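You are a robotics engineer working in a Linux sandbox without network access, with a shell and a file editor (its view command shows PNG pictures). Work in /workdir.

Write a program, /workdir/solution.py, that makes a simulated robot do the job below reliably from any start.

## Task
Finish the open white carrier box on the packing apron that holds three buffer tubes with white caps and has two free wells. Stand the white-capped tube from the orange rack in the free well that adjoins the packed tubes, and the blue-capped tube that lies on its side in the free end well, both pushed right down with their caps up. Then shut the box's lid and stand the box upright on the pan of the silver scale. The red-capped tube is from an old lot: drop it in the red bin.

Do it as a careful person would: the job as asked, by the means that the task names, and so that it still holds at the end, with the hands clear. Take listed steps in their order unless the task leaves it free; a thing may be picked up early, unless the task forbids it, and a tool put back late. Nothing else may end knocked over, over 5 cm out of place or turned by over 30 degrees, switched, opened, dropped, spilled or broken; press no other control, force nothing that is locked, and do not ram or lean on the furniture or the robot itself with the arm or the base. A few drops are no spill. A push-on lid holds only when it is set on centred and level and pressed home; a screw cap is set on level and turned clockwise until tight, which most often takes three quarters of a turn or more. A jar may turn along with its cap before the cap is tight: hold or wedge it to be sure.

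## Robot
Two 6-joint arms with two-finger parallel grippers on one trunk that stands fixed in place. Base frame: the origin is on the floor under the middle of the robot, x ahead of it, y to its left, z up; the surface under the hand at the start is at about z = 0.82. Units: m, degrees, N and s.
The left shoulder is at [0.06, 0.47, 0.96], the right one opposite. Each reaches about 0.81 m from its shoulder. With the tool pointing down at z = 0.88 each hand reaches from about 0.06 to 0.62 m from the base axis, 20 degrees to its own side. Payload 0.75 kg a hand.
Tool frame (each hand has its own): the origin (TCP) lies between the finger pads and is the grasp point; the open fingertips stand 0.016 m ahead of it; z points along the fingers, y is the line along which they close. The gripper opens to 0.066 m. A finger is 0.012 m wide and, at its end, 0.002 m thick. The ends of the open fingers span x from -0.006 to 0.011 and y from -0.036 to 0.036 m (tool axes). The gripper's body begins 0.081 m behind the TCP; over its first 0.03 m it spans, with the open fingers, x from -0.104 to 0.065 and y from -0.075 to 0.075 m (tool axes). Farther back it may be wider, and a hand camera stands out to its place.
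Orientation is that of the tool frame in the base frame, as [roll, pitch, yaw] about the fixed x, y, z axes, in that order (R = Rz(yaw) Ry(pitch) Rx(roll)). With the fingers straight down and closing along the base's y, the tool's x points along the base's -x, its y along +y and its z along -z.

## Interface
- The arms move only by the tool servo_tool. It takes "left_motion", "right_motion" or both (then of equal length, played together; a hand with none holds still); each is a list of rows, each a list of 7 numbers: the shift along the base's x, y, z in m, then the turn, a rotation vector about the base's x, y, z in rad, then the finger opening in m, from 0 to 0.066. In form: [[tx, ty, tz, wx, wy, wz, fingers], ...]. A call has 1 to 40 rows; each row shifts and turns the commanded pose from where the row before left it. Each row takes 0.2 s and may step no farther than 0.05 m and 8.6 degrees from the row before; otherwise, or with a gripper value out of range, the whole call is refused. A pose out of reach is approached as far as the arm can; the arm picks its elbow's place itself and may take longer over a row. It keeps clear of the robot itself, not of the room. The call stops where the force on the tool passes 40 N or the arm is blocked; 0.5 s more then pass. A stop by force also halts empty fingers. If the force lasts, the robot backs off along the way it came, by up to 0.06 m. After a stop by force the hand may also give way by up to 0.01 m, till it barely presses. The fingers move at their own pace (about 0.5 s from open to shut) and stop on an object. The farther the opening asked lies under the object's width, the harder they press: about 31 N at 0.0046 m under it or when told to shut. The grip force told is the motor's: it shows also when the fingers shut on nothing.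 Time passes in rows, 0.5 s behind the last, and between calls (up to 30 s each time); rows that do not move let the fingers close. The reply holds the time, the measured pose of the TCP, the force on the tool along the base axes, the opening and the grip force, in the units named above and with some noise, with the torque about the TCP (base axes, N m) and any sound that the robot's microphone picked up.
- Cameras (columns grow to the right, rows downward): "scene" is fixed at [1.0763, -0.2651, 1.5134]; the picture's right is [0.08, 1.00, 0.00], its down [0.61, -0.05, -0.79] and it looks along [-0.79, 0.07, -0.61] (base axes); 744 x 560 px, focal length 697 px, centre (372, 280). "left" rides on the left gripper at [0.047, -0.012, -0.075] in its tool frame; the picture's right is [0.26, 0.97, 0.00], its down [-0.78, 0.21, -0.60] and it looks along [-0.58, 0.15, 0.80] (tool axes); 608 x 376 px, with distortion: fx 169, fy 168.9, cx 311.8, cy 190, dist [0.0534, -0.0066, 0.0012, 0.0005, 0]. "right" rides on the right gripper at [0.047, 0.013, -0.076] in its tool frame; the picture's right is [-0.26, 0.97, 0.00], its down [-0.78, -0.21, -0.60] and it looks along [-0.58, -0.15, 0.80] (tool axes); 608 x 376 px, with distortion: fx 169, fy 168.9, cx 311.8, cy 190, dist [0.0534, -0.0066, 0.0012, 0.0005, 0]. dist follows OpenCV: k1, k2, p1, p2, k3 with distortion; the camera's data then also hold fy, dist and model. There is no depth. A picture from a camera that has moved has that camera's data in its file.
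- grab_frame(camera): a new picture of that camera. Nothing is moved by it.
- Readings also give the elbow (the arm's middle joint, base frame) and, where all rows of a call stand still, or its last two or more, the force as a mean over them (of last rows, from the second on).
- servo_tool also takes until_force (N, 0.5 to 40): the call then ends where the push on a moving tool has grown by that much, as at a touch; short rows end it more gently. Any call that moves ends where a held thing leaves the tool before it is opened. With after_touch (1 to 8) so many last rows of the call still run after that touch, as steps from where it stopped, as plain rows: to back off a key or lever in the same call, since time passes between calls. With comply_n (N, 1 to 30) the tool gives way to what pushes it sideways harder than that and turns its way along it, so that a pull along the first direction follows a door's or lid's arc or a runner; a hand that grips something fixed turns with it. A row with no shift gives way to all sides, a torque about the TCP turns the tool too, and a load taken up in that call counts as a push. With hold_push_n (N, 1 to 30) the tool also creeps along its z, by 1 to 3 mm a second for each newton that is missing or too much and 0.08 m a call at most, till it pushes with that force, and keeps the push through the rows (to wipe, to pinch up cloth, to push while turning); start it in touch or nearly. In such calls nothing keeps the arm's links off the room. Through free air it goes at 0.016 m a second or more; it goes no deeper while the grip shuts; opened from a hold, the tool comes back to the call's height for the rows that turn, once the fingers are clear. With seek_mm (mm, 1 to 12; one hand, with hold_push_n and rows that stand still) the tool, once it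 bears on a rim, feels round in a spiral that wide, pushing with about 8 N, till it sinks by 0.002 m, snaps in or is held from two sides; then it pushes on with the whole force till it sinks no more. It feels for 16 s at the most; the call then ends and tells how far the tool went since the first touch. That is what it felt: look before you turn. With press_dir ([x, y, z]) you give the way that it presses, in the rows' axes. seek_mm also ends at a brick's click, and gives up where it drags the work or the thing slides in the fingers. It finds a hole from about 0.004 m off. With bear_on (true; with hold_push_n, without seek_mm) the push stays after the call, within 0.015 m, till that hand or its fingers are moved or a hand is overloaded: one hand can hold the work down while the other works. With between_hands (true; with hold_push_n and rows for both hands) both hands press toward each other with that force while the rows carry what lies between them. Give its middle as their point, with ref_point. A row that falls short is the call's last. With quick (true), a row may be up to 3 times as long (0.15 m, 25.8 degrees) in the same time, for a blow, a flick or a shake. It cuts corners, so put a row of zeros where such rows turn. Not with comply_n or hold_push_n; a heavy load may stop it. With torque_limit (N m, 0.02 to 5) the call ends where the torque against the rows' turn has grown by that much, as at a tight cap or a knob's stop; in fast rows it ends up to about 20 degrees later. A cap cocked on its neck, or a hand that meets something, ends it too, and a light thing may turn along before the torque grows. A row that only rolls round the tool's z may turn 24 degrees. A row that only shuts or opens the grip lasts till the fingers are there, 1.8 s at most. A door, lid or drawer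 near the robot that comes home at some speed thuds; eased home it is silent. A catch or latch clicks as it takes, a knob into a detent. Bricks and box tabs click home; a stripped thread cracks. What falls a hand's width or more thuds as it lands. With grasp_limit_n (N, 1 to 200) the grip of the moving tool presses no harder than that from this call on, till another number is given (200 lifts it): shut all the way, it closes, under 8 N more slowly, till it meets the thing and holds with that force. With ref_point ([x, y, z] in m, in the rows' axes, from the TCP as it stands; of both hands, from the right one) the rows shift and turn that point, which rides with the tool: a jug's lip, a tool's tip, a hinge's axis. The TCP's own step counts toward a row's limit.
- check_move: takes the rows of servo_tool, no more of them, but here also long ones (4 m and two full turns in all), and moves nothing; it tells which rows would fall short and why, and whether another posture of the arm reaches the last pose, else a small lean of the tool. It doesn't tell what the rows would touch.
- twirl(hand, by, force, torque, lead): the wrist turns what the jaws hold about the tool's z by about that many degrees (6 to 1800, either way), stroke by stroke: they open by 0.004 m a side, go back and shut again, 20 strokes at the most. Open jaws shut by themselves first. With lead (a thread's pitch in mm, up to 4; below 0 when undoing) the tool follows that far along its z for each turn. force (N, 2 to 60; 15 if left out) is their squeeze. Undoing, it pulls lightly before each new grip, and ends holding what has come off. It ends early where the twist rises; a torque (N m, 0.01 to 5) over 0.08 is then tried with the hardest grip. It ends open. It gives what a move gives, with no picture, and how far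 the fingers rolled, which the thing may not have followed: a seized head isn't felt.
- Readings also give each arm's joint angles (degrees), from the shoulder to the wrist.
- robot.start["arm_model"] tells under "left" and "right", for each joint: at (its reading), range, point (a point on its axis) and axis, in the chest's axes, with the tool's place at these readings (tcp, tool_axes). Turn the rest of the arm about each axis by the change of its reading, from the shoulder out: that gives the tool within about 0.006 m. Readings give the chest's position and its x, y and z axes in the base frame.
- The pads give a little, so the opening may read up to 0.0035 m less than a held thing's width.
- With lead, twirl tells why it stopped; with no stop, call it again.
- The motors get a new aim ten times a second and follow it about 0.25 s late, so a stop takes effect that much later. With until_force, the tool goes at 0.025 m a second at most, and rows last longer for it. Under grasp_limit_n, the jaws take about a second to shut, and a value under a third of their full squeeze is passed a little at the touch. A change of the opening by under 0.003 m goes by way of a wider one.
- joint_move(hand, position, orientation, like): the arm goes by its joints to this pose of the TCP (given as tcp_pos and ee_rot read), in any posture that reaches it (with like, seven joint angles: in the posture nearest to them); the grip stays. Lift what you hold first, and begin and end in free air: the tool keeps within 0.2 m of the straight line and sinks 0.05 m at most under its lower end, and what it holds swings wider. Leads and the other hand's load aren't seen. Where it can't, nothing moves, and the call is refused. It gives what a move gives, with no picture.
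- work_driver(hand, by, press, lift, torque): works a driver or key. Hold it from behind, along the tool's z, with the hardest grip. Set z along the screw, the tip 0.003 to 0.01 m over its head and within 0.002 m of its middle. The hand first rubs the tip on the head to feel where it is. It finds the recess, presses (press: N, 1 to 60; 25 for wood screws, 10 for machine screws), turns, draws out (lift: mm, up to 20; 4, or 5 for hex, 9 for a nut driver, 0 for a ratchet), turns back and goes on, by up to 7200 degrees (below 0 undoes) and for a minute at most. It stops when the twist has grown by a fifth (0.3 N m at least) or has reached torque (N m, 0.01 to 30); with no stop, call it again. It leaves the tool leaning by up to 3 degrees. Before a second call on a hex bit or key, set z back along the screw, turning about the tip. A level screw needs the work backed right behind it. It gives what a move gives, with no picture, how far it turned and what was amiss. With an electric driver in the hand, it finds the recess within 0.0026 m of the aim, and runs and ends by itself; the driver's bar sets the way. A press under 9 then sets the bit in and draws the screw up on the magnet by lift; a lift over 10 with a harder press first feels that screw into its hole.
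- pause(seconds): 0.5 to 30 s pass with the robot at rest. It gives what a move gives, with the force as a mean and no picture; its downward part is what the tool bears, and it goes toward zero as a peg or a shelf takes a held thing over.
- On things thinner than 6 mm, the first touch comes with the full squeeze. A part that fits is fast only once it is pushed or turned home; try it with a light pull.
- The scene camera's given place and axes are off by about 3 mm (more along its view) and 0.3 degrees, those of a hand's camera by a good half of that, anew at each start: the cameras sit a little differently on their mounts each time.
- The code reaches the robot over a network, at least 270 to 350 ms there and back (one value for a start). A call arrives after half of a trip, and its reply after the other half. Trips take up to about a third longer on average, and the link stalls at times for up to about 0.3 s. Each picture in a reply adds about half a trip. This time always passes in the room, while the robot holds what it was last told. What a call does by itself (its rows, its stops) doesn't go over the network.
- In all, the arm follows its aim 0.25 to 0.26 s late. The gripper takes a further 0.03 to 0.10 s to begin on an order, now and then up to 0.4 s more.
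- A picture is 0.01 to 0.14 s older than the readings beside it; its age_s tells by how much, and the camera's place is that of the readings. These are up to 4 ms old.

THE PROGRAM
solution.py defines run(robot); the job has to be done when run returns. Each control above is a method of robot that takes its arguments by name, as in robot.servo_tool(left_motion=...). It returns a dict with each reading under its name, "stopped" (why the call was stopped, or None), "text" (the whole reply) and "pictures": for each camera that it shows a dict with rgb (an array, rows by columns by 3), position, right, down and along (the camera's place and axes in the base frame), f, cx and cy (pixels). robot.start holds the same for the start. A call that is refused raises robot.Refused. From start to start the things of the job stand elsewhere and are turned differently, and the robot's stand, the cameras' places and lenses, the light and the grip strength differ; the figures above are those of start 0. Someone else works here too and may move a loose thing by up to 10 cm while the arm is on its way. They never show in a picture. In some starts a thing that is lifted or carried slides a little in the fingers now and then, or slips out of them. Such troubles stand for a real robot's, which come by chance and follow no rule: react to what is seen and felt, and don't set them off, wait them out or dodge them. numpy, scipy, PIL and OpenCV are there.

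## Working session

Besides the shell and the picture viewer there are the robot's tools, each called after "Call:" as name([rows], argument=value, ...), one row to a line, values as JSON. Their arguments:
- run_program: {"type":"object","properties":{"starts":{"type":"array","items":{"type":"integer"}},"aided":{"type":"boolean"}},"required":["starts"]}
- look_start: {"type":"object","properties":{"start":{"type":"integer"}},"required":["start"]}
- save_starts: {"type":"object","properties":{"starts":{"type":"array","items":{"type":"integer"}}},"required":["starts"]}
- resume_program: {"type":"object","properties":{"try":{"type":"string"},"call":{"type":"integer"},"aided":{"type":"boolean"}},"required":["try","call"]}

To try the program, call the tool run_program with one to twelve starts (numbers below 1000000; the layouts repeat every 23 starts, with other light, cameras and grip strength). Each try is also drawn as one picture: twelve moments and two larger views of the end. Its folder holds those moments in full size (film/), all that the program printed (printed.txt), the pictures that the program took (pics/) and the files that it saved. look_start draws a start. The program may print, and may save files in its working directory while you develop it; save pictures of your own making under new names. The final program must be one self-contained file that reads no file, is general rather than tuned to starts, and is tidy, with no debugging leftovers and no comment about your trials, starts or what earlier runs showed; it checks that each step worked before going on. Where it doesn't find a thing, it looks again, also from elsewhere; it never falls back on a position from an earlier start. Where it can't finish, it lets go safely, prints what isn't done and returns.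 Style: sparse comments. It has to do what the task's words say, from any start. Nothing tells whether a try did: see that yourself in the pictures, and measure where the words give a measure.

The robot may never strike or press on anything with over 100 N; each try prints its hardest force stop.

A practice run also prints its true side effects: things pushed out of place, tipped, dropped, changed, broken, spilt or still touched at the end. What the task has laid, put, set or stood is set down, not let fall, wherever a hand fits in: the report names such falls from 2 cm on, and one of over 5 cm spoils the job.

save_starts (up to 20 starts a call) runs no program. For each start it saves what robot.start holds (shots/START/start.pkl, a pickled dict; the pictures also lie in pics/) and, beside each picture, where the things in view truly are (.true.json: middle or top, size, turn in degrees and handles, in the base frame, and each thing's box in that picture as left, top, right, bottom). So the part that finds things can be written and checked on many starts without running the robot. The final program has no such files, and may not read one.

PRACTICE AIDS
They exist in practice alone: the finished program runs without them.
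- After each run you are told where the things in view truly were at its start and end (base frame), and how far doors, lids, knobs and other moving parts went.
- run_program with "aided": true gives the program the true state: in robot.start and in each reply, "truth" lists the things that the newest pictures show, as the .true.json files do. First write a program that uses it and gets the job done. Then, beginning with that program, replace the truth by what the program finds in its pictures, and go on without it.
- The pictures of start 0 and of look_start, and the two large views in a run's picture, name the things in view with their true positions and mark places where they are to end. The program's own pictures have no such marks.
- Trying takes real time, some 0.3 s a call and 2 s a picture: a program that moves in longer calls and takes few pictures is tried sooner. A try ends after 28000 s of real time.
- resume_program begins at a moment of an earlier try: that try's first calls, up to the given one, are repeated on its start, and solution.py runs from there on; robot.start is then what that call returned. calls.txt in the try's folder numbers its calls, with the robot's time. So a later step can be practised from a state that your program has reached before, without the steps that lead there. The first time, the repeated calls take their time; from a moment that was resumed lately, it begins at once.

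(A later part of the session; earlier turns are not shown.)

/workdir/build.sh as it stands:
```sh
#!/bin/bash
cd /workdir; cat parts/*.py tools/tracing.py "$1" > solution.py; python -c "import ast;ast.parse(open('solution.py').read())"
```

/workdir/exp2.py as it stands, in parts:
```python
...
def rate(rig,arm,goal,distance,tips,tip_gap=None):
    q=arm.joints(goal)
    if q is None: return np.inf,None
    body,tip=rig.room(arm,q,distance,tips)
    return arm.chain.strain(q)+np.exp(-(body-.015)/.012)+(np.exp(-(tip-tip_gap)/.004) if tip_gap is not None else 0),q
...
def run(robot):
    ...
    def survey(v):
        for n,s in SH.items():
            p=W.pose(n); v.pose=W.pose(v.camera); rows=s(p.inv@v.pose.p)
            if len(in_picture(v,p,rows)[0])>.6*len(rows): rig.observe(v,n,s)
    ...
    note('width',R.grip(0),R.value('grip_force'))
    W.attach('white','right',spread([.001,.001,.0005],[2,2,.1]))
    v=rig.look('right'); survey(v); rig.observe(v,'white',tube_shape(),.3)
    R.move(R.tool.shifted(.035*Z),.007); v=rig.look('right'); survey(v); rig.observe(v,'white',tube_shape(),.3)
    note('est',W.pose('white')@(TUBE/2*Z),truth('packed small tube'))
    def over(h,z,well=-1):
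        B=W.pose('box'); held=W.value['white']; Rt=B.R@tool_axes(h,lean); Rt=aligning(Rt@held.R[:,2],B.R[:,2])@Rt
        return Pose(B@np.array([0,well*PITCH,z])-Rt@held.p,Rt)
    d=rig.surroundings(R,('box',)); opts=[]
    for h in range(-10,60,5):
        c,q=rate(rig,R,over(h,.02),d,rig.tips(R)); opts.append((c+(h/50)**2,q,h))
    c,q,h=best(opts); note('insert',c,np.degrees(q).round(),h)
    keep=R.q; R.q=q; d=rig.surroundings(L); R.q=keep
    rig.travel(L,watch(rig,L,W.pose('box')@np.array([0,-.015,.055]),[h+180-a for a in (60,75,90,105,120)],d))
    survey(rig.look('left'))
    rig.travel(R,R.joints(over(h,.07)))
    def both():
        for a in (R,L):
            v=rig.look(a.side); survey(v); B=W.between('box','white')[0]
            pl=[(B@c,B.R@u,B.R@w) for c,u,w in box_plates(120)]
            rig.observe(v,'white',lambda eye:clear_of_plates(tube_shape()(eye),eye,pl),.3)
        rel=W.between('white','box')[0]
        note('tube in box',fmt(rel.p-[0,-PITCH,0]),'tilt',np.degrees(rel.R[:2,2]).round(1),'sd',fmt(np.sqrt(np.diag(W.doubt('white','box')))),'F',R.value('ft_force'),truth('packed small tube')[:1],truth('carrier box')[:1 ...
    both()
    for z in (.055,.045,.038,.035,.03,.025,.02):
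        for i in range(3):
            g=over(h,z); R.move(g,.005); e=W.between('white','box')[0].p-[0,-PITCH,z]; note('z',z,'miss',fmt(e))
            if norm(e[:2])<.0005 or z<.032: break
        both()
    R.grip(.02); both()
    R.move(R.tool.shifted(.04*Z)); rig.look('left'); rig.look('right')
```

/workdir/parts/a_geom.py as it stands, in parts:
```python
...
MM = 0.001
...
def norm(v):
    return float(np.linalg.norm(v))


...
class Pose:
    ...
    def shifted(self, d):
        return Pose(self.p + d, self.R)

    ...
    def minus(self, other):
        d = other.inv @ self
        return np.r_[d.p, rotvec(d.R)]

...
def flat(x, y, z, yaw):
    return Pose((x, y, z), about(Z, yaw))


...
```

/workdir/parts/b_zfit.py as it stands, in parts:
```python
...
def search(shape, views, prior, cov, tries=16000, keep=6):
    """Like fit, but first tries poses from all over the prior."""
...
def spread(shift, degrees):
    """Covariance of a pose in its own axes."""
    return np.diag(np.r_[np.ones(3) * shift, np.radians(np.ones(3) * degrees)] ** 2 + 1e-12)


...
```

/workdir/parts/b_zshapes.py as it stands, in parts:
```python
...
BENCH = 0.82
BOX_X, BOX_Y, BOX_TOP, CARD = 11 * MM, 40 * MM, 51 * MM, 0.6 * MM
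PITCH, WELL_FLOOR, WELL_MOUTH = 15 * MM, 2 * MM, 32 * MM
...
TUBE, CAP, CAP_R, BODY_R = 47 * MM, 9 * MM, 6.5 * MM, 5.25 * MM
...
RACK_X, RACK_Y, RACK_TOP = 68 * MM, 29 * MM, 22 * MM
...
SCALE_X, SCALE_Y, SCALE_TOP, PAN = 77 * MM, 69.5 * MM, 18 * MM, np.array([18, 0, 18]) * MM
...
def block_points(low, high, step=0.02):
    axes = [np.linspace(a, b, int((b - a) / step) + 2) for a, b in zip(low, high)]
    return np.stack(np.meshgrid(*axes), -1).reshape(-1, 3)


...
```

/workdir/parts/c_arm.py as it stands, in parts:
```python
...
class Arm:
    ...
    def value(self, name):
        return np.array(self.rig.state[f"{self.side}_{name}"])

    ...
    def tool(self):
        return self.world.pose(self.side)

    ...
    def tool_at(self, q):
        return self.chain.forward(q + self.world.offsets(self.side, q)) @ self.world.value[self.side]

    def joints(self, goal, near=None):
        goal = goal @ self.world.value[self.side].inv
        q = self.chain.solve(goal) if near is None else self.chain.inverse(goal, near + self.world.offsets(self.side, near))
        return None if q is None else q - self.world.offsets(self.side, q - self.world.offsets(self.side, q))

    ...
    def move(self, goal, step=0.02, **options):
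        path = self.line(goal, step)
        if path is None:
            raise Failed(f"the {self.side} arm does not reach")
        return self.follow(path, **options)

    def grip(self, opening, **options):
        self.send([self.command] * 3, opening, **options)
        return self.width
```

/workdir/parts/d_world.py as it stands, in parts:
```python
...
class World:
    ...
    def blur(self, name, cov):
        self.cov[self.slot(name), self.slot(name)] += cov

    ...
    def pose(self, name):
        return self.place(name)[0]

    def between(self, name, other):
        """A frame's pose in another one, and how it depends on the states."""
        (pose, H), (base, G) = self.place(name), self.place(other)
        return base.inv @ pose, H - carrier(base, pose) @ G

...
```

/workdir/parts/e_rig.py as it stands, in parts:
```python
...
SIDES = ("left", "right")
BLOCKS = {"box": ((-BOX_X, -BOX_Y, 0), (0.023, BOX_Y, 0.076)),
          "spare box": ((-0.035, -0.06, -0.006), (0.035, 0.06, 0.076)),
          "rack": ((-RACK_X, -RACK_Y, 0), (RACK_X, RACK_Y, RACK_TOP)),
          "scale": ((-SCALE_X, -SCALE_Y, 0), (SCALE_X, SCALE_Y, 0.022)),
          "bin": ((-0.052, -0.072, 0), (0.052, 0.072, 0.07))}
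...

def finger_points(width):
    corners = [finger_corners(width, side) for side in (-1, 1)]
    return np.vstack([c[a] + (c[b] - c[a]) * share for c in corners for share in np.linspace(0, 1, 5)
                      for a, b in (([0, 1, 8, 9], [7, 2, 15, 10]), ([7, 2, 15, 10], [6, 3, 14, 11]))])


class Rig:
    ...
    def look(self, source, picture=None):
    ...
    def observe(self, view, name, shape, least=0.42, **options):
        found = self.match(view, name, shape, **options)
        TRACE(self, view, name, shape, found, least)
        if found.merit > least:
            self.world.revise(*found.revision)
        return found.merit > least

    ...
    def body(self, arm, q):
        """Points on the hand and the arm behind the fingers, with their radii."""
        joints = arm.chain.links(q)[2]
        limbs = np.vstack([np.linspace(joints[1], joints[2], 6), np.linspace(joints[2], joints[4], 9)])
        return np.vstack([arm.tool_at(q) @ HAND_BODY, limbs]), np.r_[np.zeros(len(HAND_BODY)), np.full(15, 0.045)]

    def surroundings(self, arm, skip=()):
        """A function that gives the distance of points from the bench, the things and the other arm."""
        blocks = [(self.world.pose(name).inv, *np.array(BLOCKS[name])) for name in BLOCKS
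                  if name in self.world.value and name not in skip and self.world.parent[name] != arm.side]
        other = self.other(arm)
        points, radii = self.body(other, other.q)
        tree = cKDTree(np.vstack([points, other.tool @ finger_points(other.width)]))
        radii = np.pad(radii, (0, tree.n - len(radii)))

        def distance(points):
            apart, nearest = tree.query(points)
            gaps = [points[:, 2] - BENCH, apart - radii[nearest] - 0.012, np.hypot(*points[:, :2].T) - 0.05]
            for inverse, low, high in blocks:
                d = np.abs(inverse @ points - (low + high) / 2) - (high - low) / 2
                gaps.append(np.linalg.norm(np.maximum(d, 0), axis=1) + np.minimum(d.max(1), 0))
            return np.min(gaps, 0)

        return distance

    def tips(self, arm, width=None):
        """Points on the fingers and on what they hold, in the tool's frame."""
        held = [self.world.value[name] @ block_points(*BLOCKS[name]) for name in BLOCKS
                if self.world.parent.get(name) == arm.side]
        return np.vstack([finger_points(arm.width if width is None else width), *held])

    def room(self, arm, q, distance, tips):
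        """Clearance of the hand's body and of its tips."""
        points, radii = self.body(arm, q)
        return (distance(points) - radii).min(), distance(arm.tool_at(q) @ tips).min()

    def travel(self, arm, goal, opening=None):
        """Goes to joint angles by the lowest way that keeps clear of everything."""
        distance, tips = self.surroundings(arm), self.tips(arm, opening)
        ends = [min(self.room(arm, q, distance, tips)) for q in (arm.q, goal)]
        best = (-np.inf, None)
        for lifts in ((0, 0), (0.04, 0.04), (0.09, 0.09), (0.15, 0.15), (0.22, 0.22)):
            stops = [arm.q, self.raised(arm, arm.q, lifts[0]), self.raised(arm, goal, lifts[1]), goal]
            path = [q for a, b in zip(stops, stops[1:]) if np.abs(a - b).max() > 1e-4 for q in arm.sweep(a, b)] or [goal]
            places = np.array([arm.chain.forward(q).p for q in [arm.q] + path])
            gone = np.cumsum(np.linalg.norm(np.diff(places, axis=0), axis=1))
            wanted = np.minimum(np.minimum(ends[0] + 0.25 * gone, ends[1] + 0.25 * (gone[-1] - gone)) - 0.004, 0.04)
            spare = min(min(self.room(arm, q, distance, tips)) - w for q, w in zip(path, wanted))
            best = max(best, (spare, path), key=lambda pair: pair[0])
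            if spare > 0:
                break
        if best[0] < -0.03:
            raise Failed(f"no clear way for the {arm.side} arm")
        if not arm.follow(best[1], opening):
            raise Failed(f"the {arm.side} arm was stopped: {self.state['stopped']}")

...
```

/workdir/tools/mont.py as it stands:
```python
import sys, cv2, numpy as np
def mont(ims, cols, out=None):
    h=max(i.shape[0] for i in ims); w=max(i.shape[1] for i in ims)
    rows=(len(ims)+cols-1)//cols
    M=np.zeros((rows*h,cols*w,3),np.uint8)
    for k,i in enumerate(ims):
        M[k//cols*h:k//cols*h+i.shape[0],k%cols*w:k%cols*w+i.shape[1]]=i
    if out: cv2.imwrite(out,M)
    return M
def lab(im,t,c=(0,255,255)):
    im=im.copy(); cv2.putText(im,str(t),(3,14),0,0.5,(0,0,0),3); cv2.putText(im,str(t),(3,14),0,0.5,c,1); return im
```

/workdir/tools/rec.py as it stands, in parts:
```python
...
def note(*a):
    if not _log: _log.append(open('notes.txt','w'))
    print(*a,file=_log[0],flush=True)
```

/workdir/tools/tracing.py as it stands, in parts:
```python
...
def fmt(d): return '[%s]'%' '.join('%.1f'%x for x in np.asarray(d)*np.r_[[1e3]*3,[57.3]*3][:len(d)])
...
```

```bash
cd /workdir; cat runs/008_start0/notes.txt | grep -v -E "see .* (scale|spare box|rack) 0.[5-9]" | cut -c1-190; cat > tools/tr.py <<'E'
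import sys,glob,cv2
sys.path.insert(0,'/workdir/tools')
from mont import mont
run,pat=sys.argv[1],sys.argv[2]; lo,hi=(int(sys.argv[3]),int(sys.argv[4])) if len(sys.argv)>4 else (0,9999); size=int(sys.argv[5]) if len(sys.argv)>5 else 300
import re
fs=[f for f in sorted(glob.glob(f'/workdir/runs/{run}*/tr/*.jpg')) if re.search(pat,f.split('/')[-1]) and lo<=int(f.split('/')[-1][:3])<=hi]
cols=1800//size
if len(fs)>cols*4: fs=[fs[round(i*(len(fs)-1)/(cols*4-1))] for i in range(cols*4)]
mont([cv2.resize(cv2.imread(f),(size,size),interpolation=cv2.INTER_AREA) for f in fs],min(cols,len(fs)),'/workdir/v/a.png')
E
python tools/tr.py 008_start0 white
```

```text
  see 0 scene box 0.78/0.78 n117 [-0.6 -1.1 0.1 0.1 0.1 -0.2] 
  see 0 left left 0.87/0.86 n54 [0.8 -1.6 0.5 -0.0 0.0 0.2] 
  see 0 left box 0.59/0.58 n224 [1.9 0.1 -0.8 -0.4 -0.0 0.4] 
  see 0 left spare box 0.44/0.43 n141 [0.2 1.2 1.4 -0.0 -0.1 0.3] 
  see 0 right right 0.86/0.85 n54 [1.3 0.9 -1.8 0.0 -0.0 -0.1] 
  see 0 right box 0.61/0.58 n195 [1.5 0.5 5.5 0.7 0.5 -0.1] 
pick 0.3298938031779817 [ 26.  47.  65.  36.  29. -41.] 50
miss [0.8 0.3 -2.6 -0.5 0.2 0.4]
  see 2 right white 0.39/0.39 n84 [0.2 -0.2 0.3 0.1 0.9 -0.1] 
cap in tool [23.8 -3.2 83.8] est [ 0.6354 -0.1144  0.8466]
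miss [-2.1 -0.4 -0.1 0.1 -0.5 -0.6]
  see 4 right white 0.43/0.42 n84 [0.3 0.3 0.2 0.1 0.4 -0.0] 
cap in tool [13.1 1.1 33.8] est [ 0.6355 -0.1141  0.8466]
miss [-0.5 0.4 -0.7 -0.0 -0.4 -0.1]
  see 6 right white 0.51/0.50 n81 [0.4 0.2 0.3 0.2 0.2 0.0] 
cap in tool [2.4 -0.2 8.4] est [ 0.6355 -0.114   0.8466]
cap in tool [2.9 -0.4 8.6]
width 0.0115 30.9
  see 9 right spare box 0.48/0.46 n112 [0.2 0.1 0.5 -0.2 -0.0 0.5] 
  see 9 right white 0.36/0.35 n44 [0.6 -0.4 0.4 0.9 0.9 -0.0] 
  see 11 right white 0.51/0.51 n44 [0.2 0.2 0.1 0.4 -0.1 0.0] 
est [ 0.6352 -0.1118  0.8771] [([0.635, -0.111, 0.878], 1, -90.0), ([0.4, 0.08, 0.845], 0, -16.0), ([0.4, 0.095, 0.845], 0, -53.0)]
insert 2.6135795090328555 [ 59.  34.  86. -26.  14.  40.] 50
watch 4.008546621629402 [ 41.  12. 122. 101.  14.   8.] (125, 50, -120)
  see 13 left rack 0.46/0.45 n109 [8.9 -5.8 -3.5 0.4 -0.3 1.0] 
  see 13 left box 0.62/0.61 n210 [-0.2 1.7 -0.7 0.1 -0.3 0.1] 
  see 15 right box 0.72/0.72 n176 [0.4 -0.4 -0.8 -0.1 0.1 -0.2] 
  see 15 right white 0.55/0.55 n44 [-0.0 -0.0 0.1 0.1 -0.2 0.0] 
  see 16 left rack 0.42/0.42 n108 [0.1 -0.2 0.2 0.1 -0.0 0.0] REJECT
  see 16 left box 0.65/0.65 n210 [0.1 0.0 0.2 0.0 0.1 0.2] 
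  see 16 left white 0.63/0.61 n37 [-0.9 1.2 0.4 -0.8 -1.0 0.1] 
tube in box [-1.0 -0.4 72.2] tilt [-0.9 -1.1] sd [0.4 0.4 0.4 0.7 0.8 0.4] F [0.6 2.7 5. ] [([0.398, 0.064, 0.915], 3, -90.0)] [([0.4, 0.08, 0.845], 0, -90.0)]
z 0.055 miss [-0.5 -0.5 -1.8]
z 0.055 miss [-0.7 -1.0 -2.1]
z 0.055 miss [-0.8 -1.3 -2.2]
  see 20 right box 0.69/0.69 n201 [-0.1 -0.1 0.1 0.2 -0.1 -0.0] 
  see 20 right white 0.63/0.63 n43 [-0.2 0.1 -0.1 0.2 -0.0 0.0] 
  see 21 left rack 0.42/0.42 n108 [-0.0 -0.1 0.1 0.1 -0.0 0.0] REJECT
  see 21 left box 0.65/0.65 n203 [-0.0 0.0 0.1 -0.0 0.1 -0.0] 
  see 21 left white 0.82/0.82 n34 [0.0 0.1 -0.0 -0.1 -0.1 -0.0] 
tube in box [-1.4 -1.6 52.1] tilt [0.1 0.3] sd [0.3 0.3 0.4 0.6 0.6 0.4] F [ -6.7 -11.4  -0.4] [([0.399, 0.063, 0.896], 1, -89.0)] [([0.4, 0.08, 0.845], 0, -90.0)]
z 0.045 miss [-1.1 -0.4 1.2]
z 0.045 miss [-0.9 -0.6 -0.8]
z 0.045 miss [-1.4 -0.0 -0.7]
  see 25 right box 0.70/0.70 n203 [0.2 -0.2 0.0 0.1 -0.1 0.0] 
  see 25 right white 0.61/0.61 n37 [-0.1 -0.1 0.0 0.1 -0.1 0.0] 
  see 26 left rack 0.43/0.43 n109 [0.1 -0.2 0.1 0.1 -0.0 0.1] 
  see 26 left box 0.65/0.65 n192 [0.0 0.1 0.0 -0.0 -0.1 -0.0] 
  see 26 left white 0.77/0.76 n33 [-0.1 0.2 -0.0 -0.1 -0.1 -0.0] 
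tube in box [-1.7 -0.3 43.6] tilt [ 0.5 -0.2] sd [0.3 0.3 0.3 0.5 0.6 0.3] F [ -9.5 -14.4   1.1] [([0.398, 0.064, 0.886], 1, -86.0)] [([0.4, 0.08, 0.845], 0, -90.0)]
z 0.038 miss [0.6 0.1 -0.1]
z 0.038 miss [-0.0 0.5 -0.1]
z 0.038 miss [0.1 0.4 0.3]
  see 30 right box 0.70/0.70 n202 [-0.1 0.2 0.2 0.1 -0.0 -0.0] 
  see 30 right white 0.65/0.65 n32 [-0.1 -0.1 -0.0 0.0 -0.1 0.0] 
  see 31 left rack 0.44/0.44 n109 [0.0 -0.1 -0.1 0.1 -0.0 0.0] 
  see 31 left box 0.64/0.64 n187 [-0.0 0.1 -0.0 -0.1 -0.0 -0.1] 
  see 31 left white 0.71/0.70 n31 [-0.2 0.3 0.0 -0.1 -0.1 -0.0] 
tube in box [-0.1 -0.2 37.5] tilt [-0.   0.1] sd [0.3 0.3 0.3 0.5 0.5 0.3] F [ 7.5 15.2 -4.4] [([0.4, 0.064, 0.88], 1, -86.0)] [([0.4, 0.08, 0.845], 0, -90.0)]
z 0.035 miss [0.5 0.1 -2.2]
  see 33 right box 0.70/0.69 n203 [-0.0 -0.2 -0.2 0.0 -0.1 0.0] 
  see 33 right white 0.65/0.65 n26 [-0.1 -0.1 -0.0 0.0 -0.1 0.0] 
  see 34 left rack 0.45/0.45 n111 [0.1 -0.2 0.1 0.2 -0.0 0.0] 
  see 34 left box 0.63/0.63 n183 [0.0 0.1 -0.0 -0.0 -0.0 -0.1] 
  see 34 left white 0.62/0.62 n26 [-0.1 0.1 0.0 -0.0 -0.0 -0.0] 
tube in box [0.1 -0.5 32.3] tilt [0.  0.2] sd [0.2 0.3 0.3 0.5 0.5 0.3] F [-2.4 -5.5  2.5] [([0.4, 0.064, 0.875], 1, -86.0)] [([0.4, 0.08, 0.845], 0, -90.0)]
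z 0.03 miss [0.4 0.4 -0.3]
  see 36 right box 0.72/0.72 n200 [0.0 -0.1 -0.2 0.1 -0.1 0.0] 
  see 36 right white 0.59/0.59 n22 [-0.1 -0.0 -0.0 0.0 -0.1 0.0] 
  see 37 left rack 0.45/0.44 n111 [0.2 -0.3 0.2 0.2 0.0 0.1] 
  see 37 left box 0.62/0.62 n180 [0.1 0.1 0.0 0.0 0.1 -0.1] 
  see 37 left white 0.42/0.42 n21 [-0.1 0.1 0.0 -0.0 -0.0 0.0] 
tube in box [0.0 -0.2 28.9] tilt [0.1 0.2] sd [0.2 0.2 0.3 0.5 0.5 0.3] F [-0.5 -1.3  4.7] [([0.4, 0.065, 0.871], 1, -86.0)] [([0.4, 0.08, 0.845], 0, -90.0)]
z 0.025 miss [0.0 1.0 -0.3]
  see 39 right box 0.70/0.70 n181 [0.1 -0.1 0.1 0.1 -0.1 0.0] 
  see 39 right white 0.65/0.65 n16 [-0.1 -0.1 -0.0 0.1 -0.1 0.0] 
  see 40 left rack 0.46/0.46 n112 [-0.0 -0.1 0.1 0.1 -0.0 0.0] 
  see 40 left box 0.61/0.61 n173 [0.0 0.1 -0.1 0.0 -0.0 -0.0] 
  see 40 left white 0.30/0.30 n16 [-0.0 0.0 0.0 -0.0 -0.0 0.0] REJECT
tube in box [-0.3 0.4 24.0] tilt [ 0. -0.] sd [0.3 0.3 0.3 0.5 0.5 0.3] F [ 0.  -1.   3.6] [([0.4, 0.065, 0.866], 1, -86.0)] [([0.4, 0.08, 0.845], 0, -90.0)]
z 0.02 miss [0.2 1.5 1.1]
  see 42 right box 0.69/0.69 n160 [0.1 -0.1 0.1 0.1 -0.1 0.0] 
  see 42 right white 0.50/0.50 n11 [-0.1 -0.1 -0.0 0.1 -0.1 0.0] 
  see 43 left rack 0.46/0.46 n112 [-0.1 -0.0 0.1 0.1 -0.0 0.0] 
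  see 43 left box 0.59/0.59 n166 [-0.0 0.1 -0.0 0.0 0.0 -0.0] 
  see 43 left white 0.29/0.29 n13 [-0.0 0.0 -0.0 0.0 0.0 0.0] REJECT
tube in box [-0.1 0.8 20.3] tilt [ 0.  -0.1] sd [0.3 0.3 0.3 0.5 0.5 0.3] F [1.2 2.4 5.1] [([0.4, 0.065, 0.862], 1, -86.0)] [([0.4, 0.08, 0.845], 0, -90.0)]
  see 45 right box 0.50/0.36 n142 [1.2 -1.5 -0.1 0.0 0.1 1.0] REJECT
  see 45 right white 0.24/0.24 n40 [-0.0 -0.0 -0.0 0.0 -0.0 -0.0] REJECT
  see 46 left rack 0.46/0.46 n112 [-0.0 -0.1 0.0 0.1 -0.0 0.0] 
  see 46 left box 0.48/0.45 n152 [0.0 -0.6 0.3 0.4 0.5 -0.0] 
  see 46 left white 0.28/0.28 n12 [0.0 -0.0 0.0 0.0 -0.0 -0.0] REJECT
tube in box [-0.2 0.9 19.6] tilt [-0.2 -0.2] sd [0.3 0.3 0.4 0.5 0.5 0.3] F [2.8 3.4 4.7] [([0.404, 0.065, 0.845], 0, -73.0)] [([0.402, 0.079, 0.845], 0, -87.0)]
```

View /workdir/v/a.png

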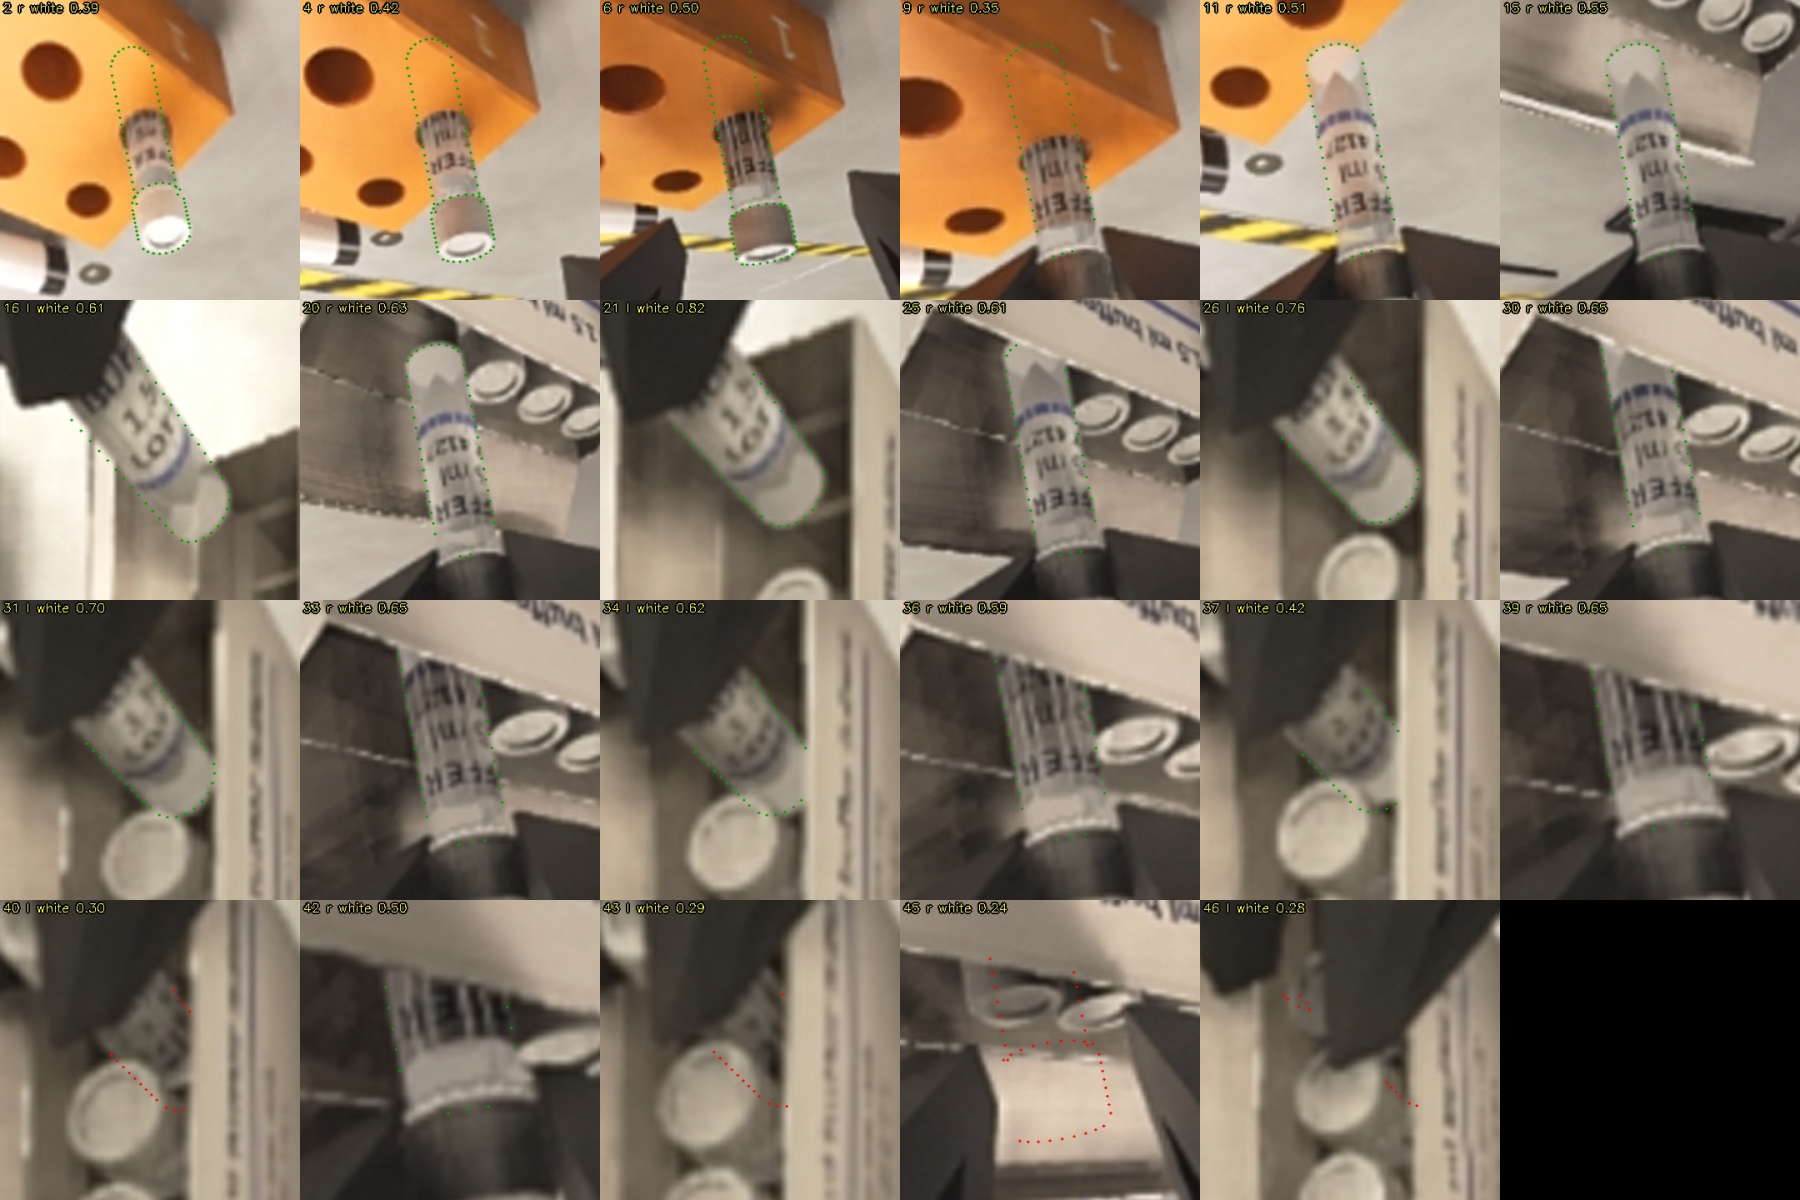

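```bash
cd /workdir; python - <<'E'
s=open('parts/e_rig.py').read()
a=s.index('BLOCKS = {'); b=s.index('def finger_points')
s=s[:a]+'''BLOCKS = {"box": [((-BOX_X, -BOX_Y, 0), (BOX_X, BOX_Y, BOX_TOP)), ((0.013, -BOX_Y, BOX_TOP), (0.023, BOX_Y, 0.076))],
          "spare box": [((-0.035, -0.06, -0.006), (0.035, 0.06, 0.02)), ((-BOX_X, -BOX_Y, 0), (0.023, BOX_Y, 0.076))],
          "rack": [((-RACK_X, -RACK_Y, 0), (RACK_X, RACK_Y, RACK_TOP))],
          "scale": [((-SCALE_X, -SCALE_Y, 0), (SCALE_X, SCALE_Y, 0.021))],
          "bin": [((-0.052, -0.072, 0), (0.052, 0.072, 0.07))]}
BLOCKS.update({tube: [((-CAP_R, -CAP_R, 0), (CAP_R, CAP_R, TUBE))] for tube in ("white", "blue", "red")})


'''+s[b:]
s=s.replace('''    def surroundings(self, arm, skip=()):
        """A function that gives the distance of points from the bench, the things and the other arm."""
        blocks = [(self.world.pose(name).inv, *np.array(BLOCKS[name])) for name in BLOCKS
                  if name in self.world.value and name not in skip and self.world.parent[name] != arm.side]
        other = self.other(arm)
        points, radii = self.body(other, other.q)
        tree = cKDTree(np.vstack([points, other.tool @ finger_points(other.width)]))
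        radii = np.pad(radii, (0, tree.n - len(radii)))

        def distance(points):
            apart, nearest = tree.query(points)
            gaps = [points[:, 2] - BENCH, apart - radii[nearest] - 0.012, np.hypot(*points[:, :2].T) - 0.05]
''','''    def surroundings(self, arm, skip=(), others=()):
        """A function that gives the distance of points from the bench, the things and the other arm's postures."""
        blocks = [(self.world.pose(name).inv, *np.array(block)) for name in BLOCKS for block in BLOCKS[name]
                  if name in self.world.value and name not in skip and self.world.parent[name] != arm.side]
        other, trees = self.other(arm), []
        for q in others:
            points, radii = self.body(other, q)
            tree = cKDTree(np.vstack([points, other.tool_at(q) @ self.tips(other)]))
            trees.append((tree, np.pad(radii, (0, tree.n - len(radii)))))

        def distance(points):
            gaps = [points[:, 2] - BENCH, np.hypot(*points[:, :2].T) - 0.05]
            for tree, radii in trees:
                apart, nearest = tree.query(points)
                gaps.append(apart - radii[nearest] - 0.012)
''')
s=s.replace("block_points(*BLOCKS[name]) for name","block_points(*BLOCKS[name][0]) for name")
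s=s.replace("distance, tips = self.surroundings(arm), self.tips(arm, opening)","distance, tips = self.surroundings(arm, others=[self.other(arm).q]), self.tips(arm, opening)")
open('parts/e_rig.py','w').write(s)
s=open('exp2.py').read()
s=s.replace("d=rig.surroundings(R,('box',)); opts=[]","d=rig.surroundings(R); opts=[]")
s=s.replace("c,q=rate(rig,R,over(h,.02),d,rig.tips(R)); opts.append((c+(h/50)**2,q,h))","c,q=rate(rig,R,over(h,.024),d,finger_points(.017),.001); opts.append((c,q,h)); note(h,c,q is not None and np.degrees(q).round(),q is not None and rig.room(R,q,d,finger_points(.017)))")
s=s.replace("keep=R.q; R.q=q; d=rig.surroundings(L); R.q=keep","d=rig.surroundings(L,others=[q,R.joints(over(h,.07))])")
s=s.replace("    def both():\n","    def both():\n        W.blur('box',spread([.0005,.0005,.0001],[.3,.1,.5])); W.blur('white',spread(.0003,.5))\n")
s=s.replace("v=rig.look(a.side); survey(v); B=","v=rig.look(a.side); rig.observe(v,'box',SH['box']); B=")
s=s.replace("        rel=W.between('white','box')[0]\n","        rel=W.between('white','box')[0]; B=W.pose('box'); note('box',fmt(B.minus(flat(.4,by,BENCH,0))),'held',fmt(W.value['white'].minus(H0)))\n")
s=s.replace("    def over(h,z,well=-1):","    H0=W.value['white']\n    def over(h,z,well=-1):")
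a=s.index("    for z in (.055")
s=s[:a]+'''    def go(z,off,n=1):
        for i in range(n):
            g=over(h,z).shifted(off); q0=R.q; qg=R.joints(g,q0); R.move(g,.005); e=W.between('white','box')[0].p-[0,-PITCH,z]-off
            note('z',z,'miss',fmt(e),'want',np.degrees(qg-q0).round(2),'went',np.degrees(R.q-q0).round(2),'lag',np.degrees(R.aim-R.q).round(2),'play',np.degrees(R.play.state[:6]).round(2),R.rig.state['stopped'] or '')
            if norm(e[:2])<.0004: break
    go(.05,0*Z); both()
    for off in eval(OFFS):
        off=np.r_[off,0]*MM; note('== offset',fmt(off))
        go(.044,off); go(.039,off); go(.036,off,3); both(); go(.031,off); go(.026,off); both(); go(.04,off)
    go(.036,0*Z,3); go(.03,0*Z); go(.022,0*Z)
    R.grip(.017); both()
    R.move(R.tool.shifted(.04*Z)); rig.look('left'); rig.look('right')
OFFS='[(1,0),(0,-1),(-1.5,0),(0,1.5),(2,0),(0,-2),(-3,0),(0,-3)]'
'''
open('exp2.py','w').write(s)
E
./build.sh exp2.py
```

```text
(no output)
```

Call:
run_program(starts=[3], aided=true)

```text
start 3: the program ran to its end; ended at 207 s after 120 calls; force stops 5, the hardest at 40 N; side effects: none; picture: runs/009_start3/film.png
truly, at the start (base frame, m): packed small tube middle [0.636, -0.062, 0.846], turned -90.0 degrees; fourth well of the carrier box in dial pocket 3 top [0.4, 0.115, 0.822], turned -90.0 degrees; loose small tube middle [0.433, -0.023, 0.826], turned 0.0 degrees; last well of the carrier box in dial pocket 3 top [0.4, 0.1, 0.822], turned -90.0 degrees; box lid middle [0.417, 0.13, 0.883], turned to 120.0 degrees (shut 0.0, open 115.0); carrier box middle [0.4, 0.13, 0.845], turned -90.0 degrees; check scale pan top [0.368, -0.13, 0.838], turned -90.0 degrees; red-capped old-lot tube middle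 [0.53, -0.281, 0.83], turned -101.0 degrees; reject bin middle [0.298, -0.388, 0.855], turned -175.0 degrees; check scale tare button middle [0.292, -0.175, 0.839], slid to -0.0 (shut 0.0, open 0.002); check scale middle [0.35, -0.13, 0.829], turned -90.0 degrees; packed small tube middle [0.4, 0.13, 0.845], turned -16.0 degrees; packed small tube middle [0.4, 0.145, 0.845], turned -53.0 degrees; packed small tube middle [0.4, 0.16, 0.845], turned -90.0 degrees; box lid middle [0.567, 0.05, 0.889], turned to 120.0 degrees (shut 0.0, open 115.0); carrier box middle [0.55, 0.05, 0.851], turned -90.0 degrees
truly, at the end (base frame, m): packed small tube middle [0.389, 0.12, 0.875], turned -80.0 degrees; fourth well of the carrier box in dial pocket 3 top [0.382, 0.114, 0.822], turned -102.0 degrees; loose small tube middle [0.433, -0.023, 0.826], turned 0.0 degrees; last well of the carrier box in dial pocket 3 top [0.379, 0.1, 0.822], turned -102.0 degrees; box lid middle [0.407, 0.124, 0.878], turned to 150.0 degrees (shut 0.0, open 115.0); carrier box middle [0.385, 0.129, 0.845], turned -102.0 degrees; check scale pan top [0.368, -0.13, 0.838], turned -90.0 degrees; red-capped old-lot tube middle [0.53, -0.281, 0.83], turned -101.0 degrees; reject bin middle [0.298, -0.388, 0.855], turned -175.0 degrees; packed small tube middle [0.392, 0.159, 0.845], turned -102.0 degrees; packed small tube middle [0.388, 0.144, 0.845], turned -65.0 degrees; packed small tube middle [0.385, 0.129, 0.846], turned -27.0 degrees; carrier box middle [0.55, 0.05, 0.851], turned -90.0 degrees; box lid middle [0.567, 0.05, 0.889], turned to 120.0 degrees (shut 0.0, open 115.0); check scale middle [0.35, -0.13, 0.829], turned -90.0 degrees; hex key middle [0.7, 0.21, 0.822], turned -100.0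 degrees
truly, parts that move: box lid turns from 0 (shut) to 115 (open) degrees: 120 at the start, 120 to 125 on the way, 125 at the end; check scale tare button slides from 0 (shut) to 2 (open) mm: -0 at the start, -0 to -0 on the way, -0 at the end; box lid turns from 0 (shut) to 115 (open) degrees: 120 at the start, 120 to 120 on the way, 120 at the end; box lid turns from 0 (shut) to 115 (open) degrees: 125 at the start, 125 to 125 on the way, 125 at the end; box lid turns from 0 (shut) to 115 (open) degrees: 125.3 at the start, 125.3 to 125.3 on the way, 125.3 at the end; box lid turns from 0 (shut) to 115 (open) degrees: 127.2 at the start, 127.2 to 127.2 on the way, 127.2 at the end; box lid turns from 0 (shut) to 115 (open) degrees: 127.2 at the start, 127.2 to 128.2 on the way, 128.2 at the end; box lid turns from 0 (shut) to 115 (open) degrees: 127.3 at the start, 127.3 to 127.3 on the way, 127.3 at the end
```

```bash
cd /workdir; cat runs/009_start3/notes.txt | grep -v -E "^  see .* 0.[4-9][0-9] n" | cut -c1-215 | head -90
```

```text
  see 0 scene rack 0.78/0.78 n134 [4.8 1.4 -3.3 0.1 0.3 -0.2] 
  see 0 scene scale 0.80/0.79 n128 [-1.9 4.2 1.7 0.5 -0.0 -0.3] 
  see 0 scene box 0.77/0.76 n161 [-0.2 6.0 -0.3 -0.1 0.1 -0.6] 
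  see 0 scene spare box 0.66/0.66 n133 [1.3 4.0 -0.1 -0.1 0.3 0.2] 
  see 0 left left 0.89/0.88 n54 [0.7 0.1 -1.1 -0.1 -0.0 0.1] 
  see 0 left scale 0.56/0.56 n103 [-6.5 -9.0 2.0 -0.9 1.1 1.0] 
  see 0 left box 0.50/0.49 n204 [3.0 -2.6 -1.7 -0.1 0.1 -0.2] 
  see 0 left spare box 0.44/0.44 n182 [0.1 0.1 1.6 0.1 -0.2 -0.0] 
  see 0 right right 0.88/0.85 n54 [1.4 -1.5 -2.9 0.1 0.0 -0.0] 
  see 0 right rack 0.52/0.51 n134 [1.7 -20.1 16.0 -2.1 -1.8 -1.6] 
  see 0 right scale 0.40/0.35 n128 [-5.6 2.6 -3.1 -0.6 -1.4 -0.6] REJECT
pick 0.3465669578676052 [ 34.  52.  53.   7.  28. -11.] 40
miss [-2.4 -1.9 -2.4 -0.4 -0.3 0.2]
  see 2 right rack 0.52/0.49 n85 [8.6 14.4 -3.3 1.1 -0.2 -0.1] 
  see 2 right white 0.32/0.31 n81 [0.3 0.5 0.3 -0.2 0.8 0.0] 
cap in tool [35.4 16.9 84.0] est [ 0.6355 -0.0604  0.8465]
miss [-1.6 1.3 -0.6 0.2 -0.2 -0.2]
  see 4 right rack 0.42/0.41 n98 [0.2 0.9 -0.5 -0.6 -0.1 -0.2] REJECT
  see 4 right white 0.36/0.35 n84 [1.0 0.6 -0.3 -0.1 0.3 -0.1] 
cap in tool [13.8 -1.0 35.9] est [ 0.6351 -0.0602  0.8465]
miss [1.0 1.5 0.0 -0.3 0.1 0.7]
  see 6 right rack 0.52/0.50 n92 [-1.0 0.6 -0.6 -0.8 -0.1 -0.1] 
  see 6 right white 0.44/0.42 n84 [0.4 0.0 0.5 0.2 0.4 -0.0] 
cap in tool [2.8 -2.3 8.5] est [ 0.634  -0.061   0.8466]
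cap in tool [0.6 -1.4 5.4]
width 0.0109 30.2
  see 9 right rack 0.54/0.53 n87 [-0.1 0.1 0.0 -0.5 0.1 -0.0] 
  see 9 right white 0.26/0.26 n39 [0.2 0.1 -0.0 0.1 0.0 -0.0] REJECT
  see 11 right rack 0.47/0.44 n85 [-0.5 1.3 -0.2 -0.1 0.3 0.6] 
  see 11 right white 0.51/0.51 n39 [0.0 -0.2 0.1 -0.2 0.2 -0.0] 
est [ 0.6313 -0.0603  0.8789] [([0.633, -0.062, 0.878], 1, -89.0), ([0.4, 0.13, 0.845], 0, -16.0)]
-10 inf False False
-5 inf False False
0 inf False False
5 inf False False
10 1.354939555776053 [ 72.  62.  32. -45.  64.  75.] (np.float64(0.07572406875994864), np.float64(0.002263465862645961))
15 1.2025354590662782 [ 71.  57.  41. -45.  57.  74.] (np.float64(0.07572727642749699), np.float64(0.0016988131495588735))
20 1.2463599293730683 [ 71.  53.  48. -45.  51.  71.] (np.float64(0.07572995542545446), np.float64(0.001174491520111274))
25 1.32443606546916 [ 70.  51.  54. -44.  45.  68.] (np.float64(0.075732169610773), np.float64(0.000740174222757393))
30 1.4060197365426985 [ 69.  49.  58. -42.  39.  64.] (np.float64(0.07573390326973006), np.float64(0.00039916415533018754))
35 1.4783319216953266 [ 68.  47.  61. -40.  35.  58.] (np.float64(0.07507361690656209), np.float64(0.0001539641006422102))
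40 1.5342912459903548 [ 66.  45.  64. -36.  30.  51.] (np.float64(0.07402078138897315), np.float64(6.7250089000750815e-06))
45 1.5705013700944332 [ 65.  44.  66. -30.  26.  42.] (np.float64(0.07317147503281705), np.float64(-4.151741461345861e-05))
50 1.5849170490844298 [ 64.  43.  67. -22.  23.  31.] (np.float64(0.07251559350778405), np.float64(9.426084256512236e-06))
55 1.570703186284339 [ 62.  43.  68. -12.  21.  18.] (np.float64(0.0709648844560543), np.float64(0.0001588658996347506))
insert 1.2025354590662782 [ 71.  57.  41. -45.  57.  74.] 15
watch 3.6562543861492927 [ 21.  21. 109.  64.  53.  58.] (75, 50, 180)
  see 13 left box 0.64/0.63 n168 [1.9 -0.8 1.9 -0.6 0.6 0.8] 
  see 15 right box 0.71/0.70 n167 [-2.2 0.9 -2.9 -0.2 0.1 0.2] 
  see 15 right white 0.55/0.54 n41 [0.2 0.3 -0.4 -0.4 -0.4 -0.0] 
  see 16 left box 0.63/0.63 n169 [-0.0 -0.2 0.1 -0.1 0.2 0.1] 
  see 16 left white 0.64/0.63 n37 [0.3 0.6 -0.3 -0.8 -0.4 0.0] 
box [-3.1 2.2 0.0 -0.1 0.0 -0.0] held [0.2 0.3 -0.3 -0.8 -0.9 0.0]
tube in box [0.3 -0.4 73.3] tilt [-1.4 -0.4] sd [0.5 0.5 0.4 0.8 1.0 0.7] F [-2.3 -9.2  1.9] [([0.4, 0.115, 0.916], 1, -119.0)] [([0.4, 0.13, 0.845], 0, -90.0)]
z 0.05 miss [0.1 -1.5 -1.0] want [-0.38  1.37  1.08  0.92 -1.67  0.51] went [-0.37  1.07  1.87  0.59 -1.9   0.73] lag [-0.11 -0.18 -0.29 -0.   -0.12  0.05] play [0.15 1.32 0.45 0.1  0.23 0.18] 
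  see 18 right box 0.68/0.68 n193 [0.1 0.1 -0.3 0.0 -0.3 0.2] 
  see 18 right white 0.60/0.59 n42 [-0.1 0.6 -0.4 0.2 -0.4 0.0] 
  see 19 left box 0.62/0.62 n160 [-0.3 -0.2 0.0 -0.1 0.0 -0.2] 
  see 19 left white 0.72/0.72 n33 [0.4 -0.1 -0.3 -0.0 0.0 0.0] 
box [-3.2 2.0 -0.0 -0.1 0.0 -0.0] held [0.3 0.6 -0.9 -0.5 -1.2 0.0]
tube in box [-0.8 -1.1 49.3] tilt [-0.  -0.1] sd [0.4 0.4 0.4 0.8 0.9 0.9] F [1.  4.8 5.4] [([0.399, 0.114, 0.892], 1, -119.0)] [([0.4, 0.13, 0.845], 0, -90.0)]
== offset [1.0 0.0 0.0]
z 0.044 miss [-0.9 -1.5 -1.2] want [-0.12  1.   -0.96  0.05 -0.03 -0.17] went [-0.12  0.59 -0.03  0.09 -0.29 -0.43] lag [-0.13 -0.03 -1.61 -0.18 -0.08  0.08] play [0.15 1.31 0.46 0.09 0.25 0.1 ] 
z 0.039 miss [-0.3 0.5 0.8] want [-0.    0.54 -0.23 -0.31 -0.37  0.86] went [ 0.01  0.4  -0.08 -0.29 -0.57  0.7 ] lag [-0.12 -0.19 -0.99 -0.31 -0.09  0.37] play [0.15 1.31 0.46 0.09 0.25 0.12] 
z 0.036 miss [0.1 -0.1 -1.3] want [-0.02  0.23  0.24 -0.18 -0.17  0.51] went [-0.04  0.31  0.32 -0.18 -0.28  0.6 ] lag [-0.08 -0.38 -0.04 -0.28 -0.14  0.18] play [0.15 1.31 0.45 0.09 0.25 0.11] 
  see 23 right box 0.64/0.64 n192 [-0.1 -0.0 -0.3 0.0 -0.3 0.2] 
  see 23 right white 0.55/0.55 n24 [-0.1 -0.0 0.1 0.1 0.0 0.0] 
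  see 24 left box 0.59/0.59 n146 [-0.0 -0.1 0.0 0.0 0.0 -0.2] 
  see 24 left white 0.48/0.48 n30 [0.2 -0.3 -0.0 -0.0 0.0 0.0] 
box [-3.4 1.8 -0.0 -0.1 -0.0 -0.0] held [0.4 0.5 -0.8 -0.5 -1.2 0.0]
tube in box [0.7 0.1 35.4] tilt [0.1 0. ] sd [0.4 0.4 0.5 0.8 0.9 1.0] F [2.1 5.9 4.8] [([0.4, 0.115, 0.878], 1, -119.0)] [([0.4, 0.13, 0.845], 0, -90.0)]
z 0.031 miss [0.9 -0.2 -0.4] want [ 0.01  0.06  0.78 -0.43 -0.68  0.72] went [-0.07  0.29  0.39 -0.33 -0.5   0.67] lag [-0.02 -0.52  0.37 -0.4  -0.4   0.29] play [0.15 1.31 0.46 0.09 0.24 0.11] 
z 0.026 miss [-0.4 -0.0 0.0] want [ 0.08 -0.02  0.95 -0.37 -0.76  0.62] went [ 0.16  0.    0.93 -0.5  -0.66  0.6 ] lag [ 0.06 -2.98  0.06 -0.19 -0.33  0.25] play [0.14 1.32 0.45 0.09 0.24 0.11] 
  see 27 right box 0.61/0.61 n189 [0.1 -0.0 0.0 -0.0 -0.2 0.1] 
  see 27 right white 0.62/0.61 n14 [-0.1 -0.1 0.2 0.2 0.0 0.0] 
  see 28 left box 0.59/0.59 n142 [-0.1 -0.1 0.0 0.0 0.0 -0.2] 
  see 28 left white 0.42/0.42 n28 [0.0 -0.0 0.0 -0.1 -0.0 0.0] 
box [-3.4 1.8 -0.0 -0.1 -0.0 -0.0] held [0.3 0.4 -0.7 -0.4 -1.2 0.0]
tube in box [0.1 0.1 26.9] tilt [ 0. -0.] sd [0.5 0.4 0.5 0.9 0.9 1.1] F [10.3 31.5 -1.9] [([0.399, 0.116, 0.87], 1, -119.0)] [([0.4, 0.13, 0.845], 0, -90.0)]
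z 0.04 miss [0.2 -1.0 -1.9] want [-0.07 -0.31 -1.9   0.77  1.68 -1.67] went [-0.11 -0.22 -1.8   0.77  1.77 -1.52] lag [-0.12 -3.08 -0.97 -0.12  0.15 -0.13] play [0.14 1.35 0.47 0.08 0.23 0.13] 
== offset [0.0 -1.0 0.0]
z 0.044 miss [-0.2 -2.0 -0.9] want [ 0.1  -0.77  0.46  0.02  0.04 -0.18] went [ 0.04 -1.13  1.22  0.01 -0.06 -0.1 ] lag [ 0.14 -2.71 -0.7  -0.17  0.28 -0.08] play [0.14 1.35 0.46 0.08 0.22 0.13] 
z 0.039 miss [0.6 -0.1 -0.9] want [ 0.05  0.51 -0.11 -0.26 -0.51  0.51] went [ 0.02  0.75 -0.4  -0.29 -0.43  0.2 ] lag [ 0.14 -0.56 -0.7  -0.25 -0.3   0.53] play [0.14 1.34 0.46 0.07 0.21 0.13] 
z 0.036 miss [0.2 -0.3 -1.2] want [ 0.03 -0.14  0.66 -0.13 -0.44  0.66] went [ 0.02 -0.01  0.62 -0.19 -0.38  0.9 ] lag [ 0.   -0.17 -0.37 -0.18  0.03  0.11] play [0.14 1.33 0.46 0.07 0.21 0.13] stopped in row 4 (rig
  see 33 right box 0.63/0.63 n192 [-0.1 -0.1 -0.4 -0.0 -0.1 0.1] 
  see 33 right white 0.56/0.56 n23 [0.0 0.0 0.1 0.0 0.0 0.0] 
  see 34 left box 0.59/0.59 n147 [-0.1 -0.1 -0.0 0.0 0.0 -0.3] 
  see 34 left white 0.53/0.53 n31 [0.1 -0.1 -0.0 -0.0 -0.0 0.0] 
box [-3.4 1.7 -0.1 -0.1 -0.1 -0.1] held [0.4 0.3 -0.6 -0.4 -1.2 0.0]
tube in box [-0.1 -1.2 35.9] tilt [-0.1 -0. ] sd [0.4 0.4 0.5 0.9 0.9 1.2] F [ -4.3 -17.3  -1.7] [([0.399, 0.114, 0.879], 1, -119.0)] [([0.4, 0.13, 0.845], 0, -90.0)]
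```

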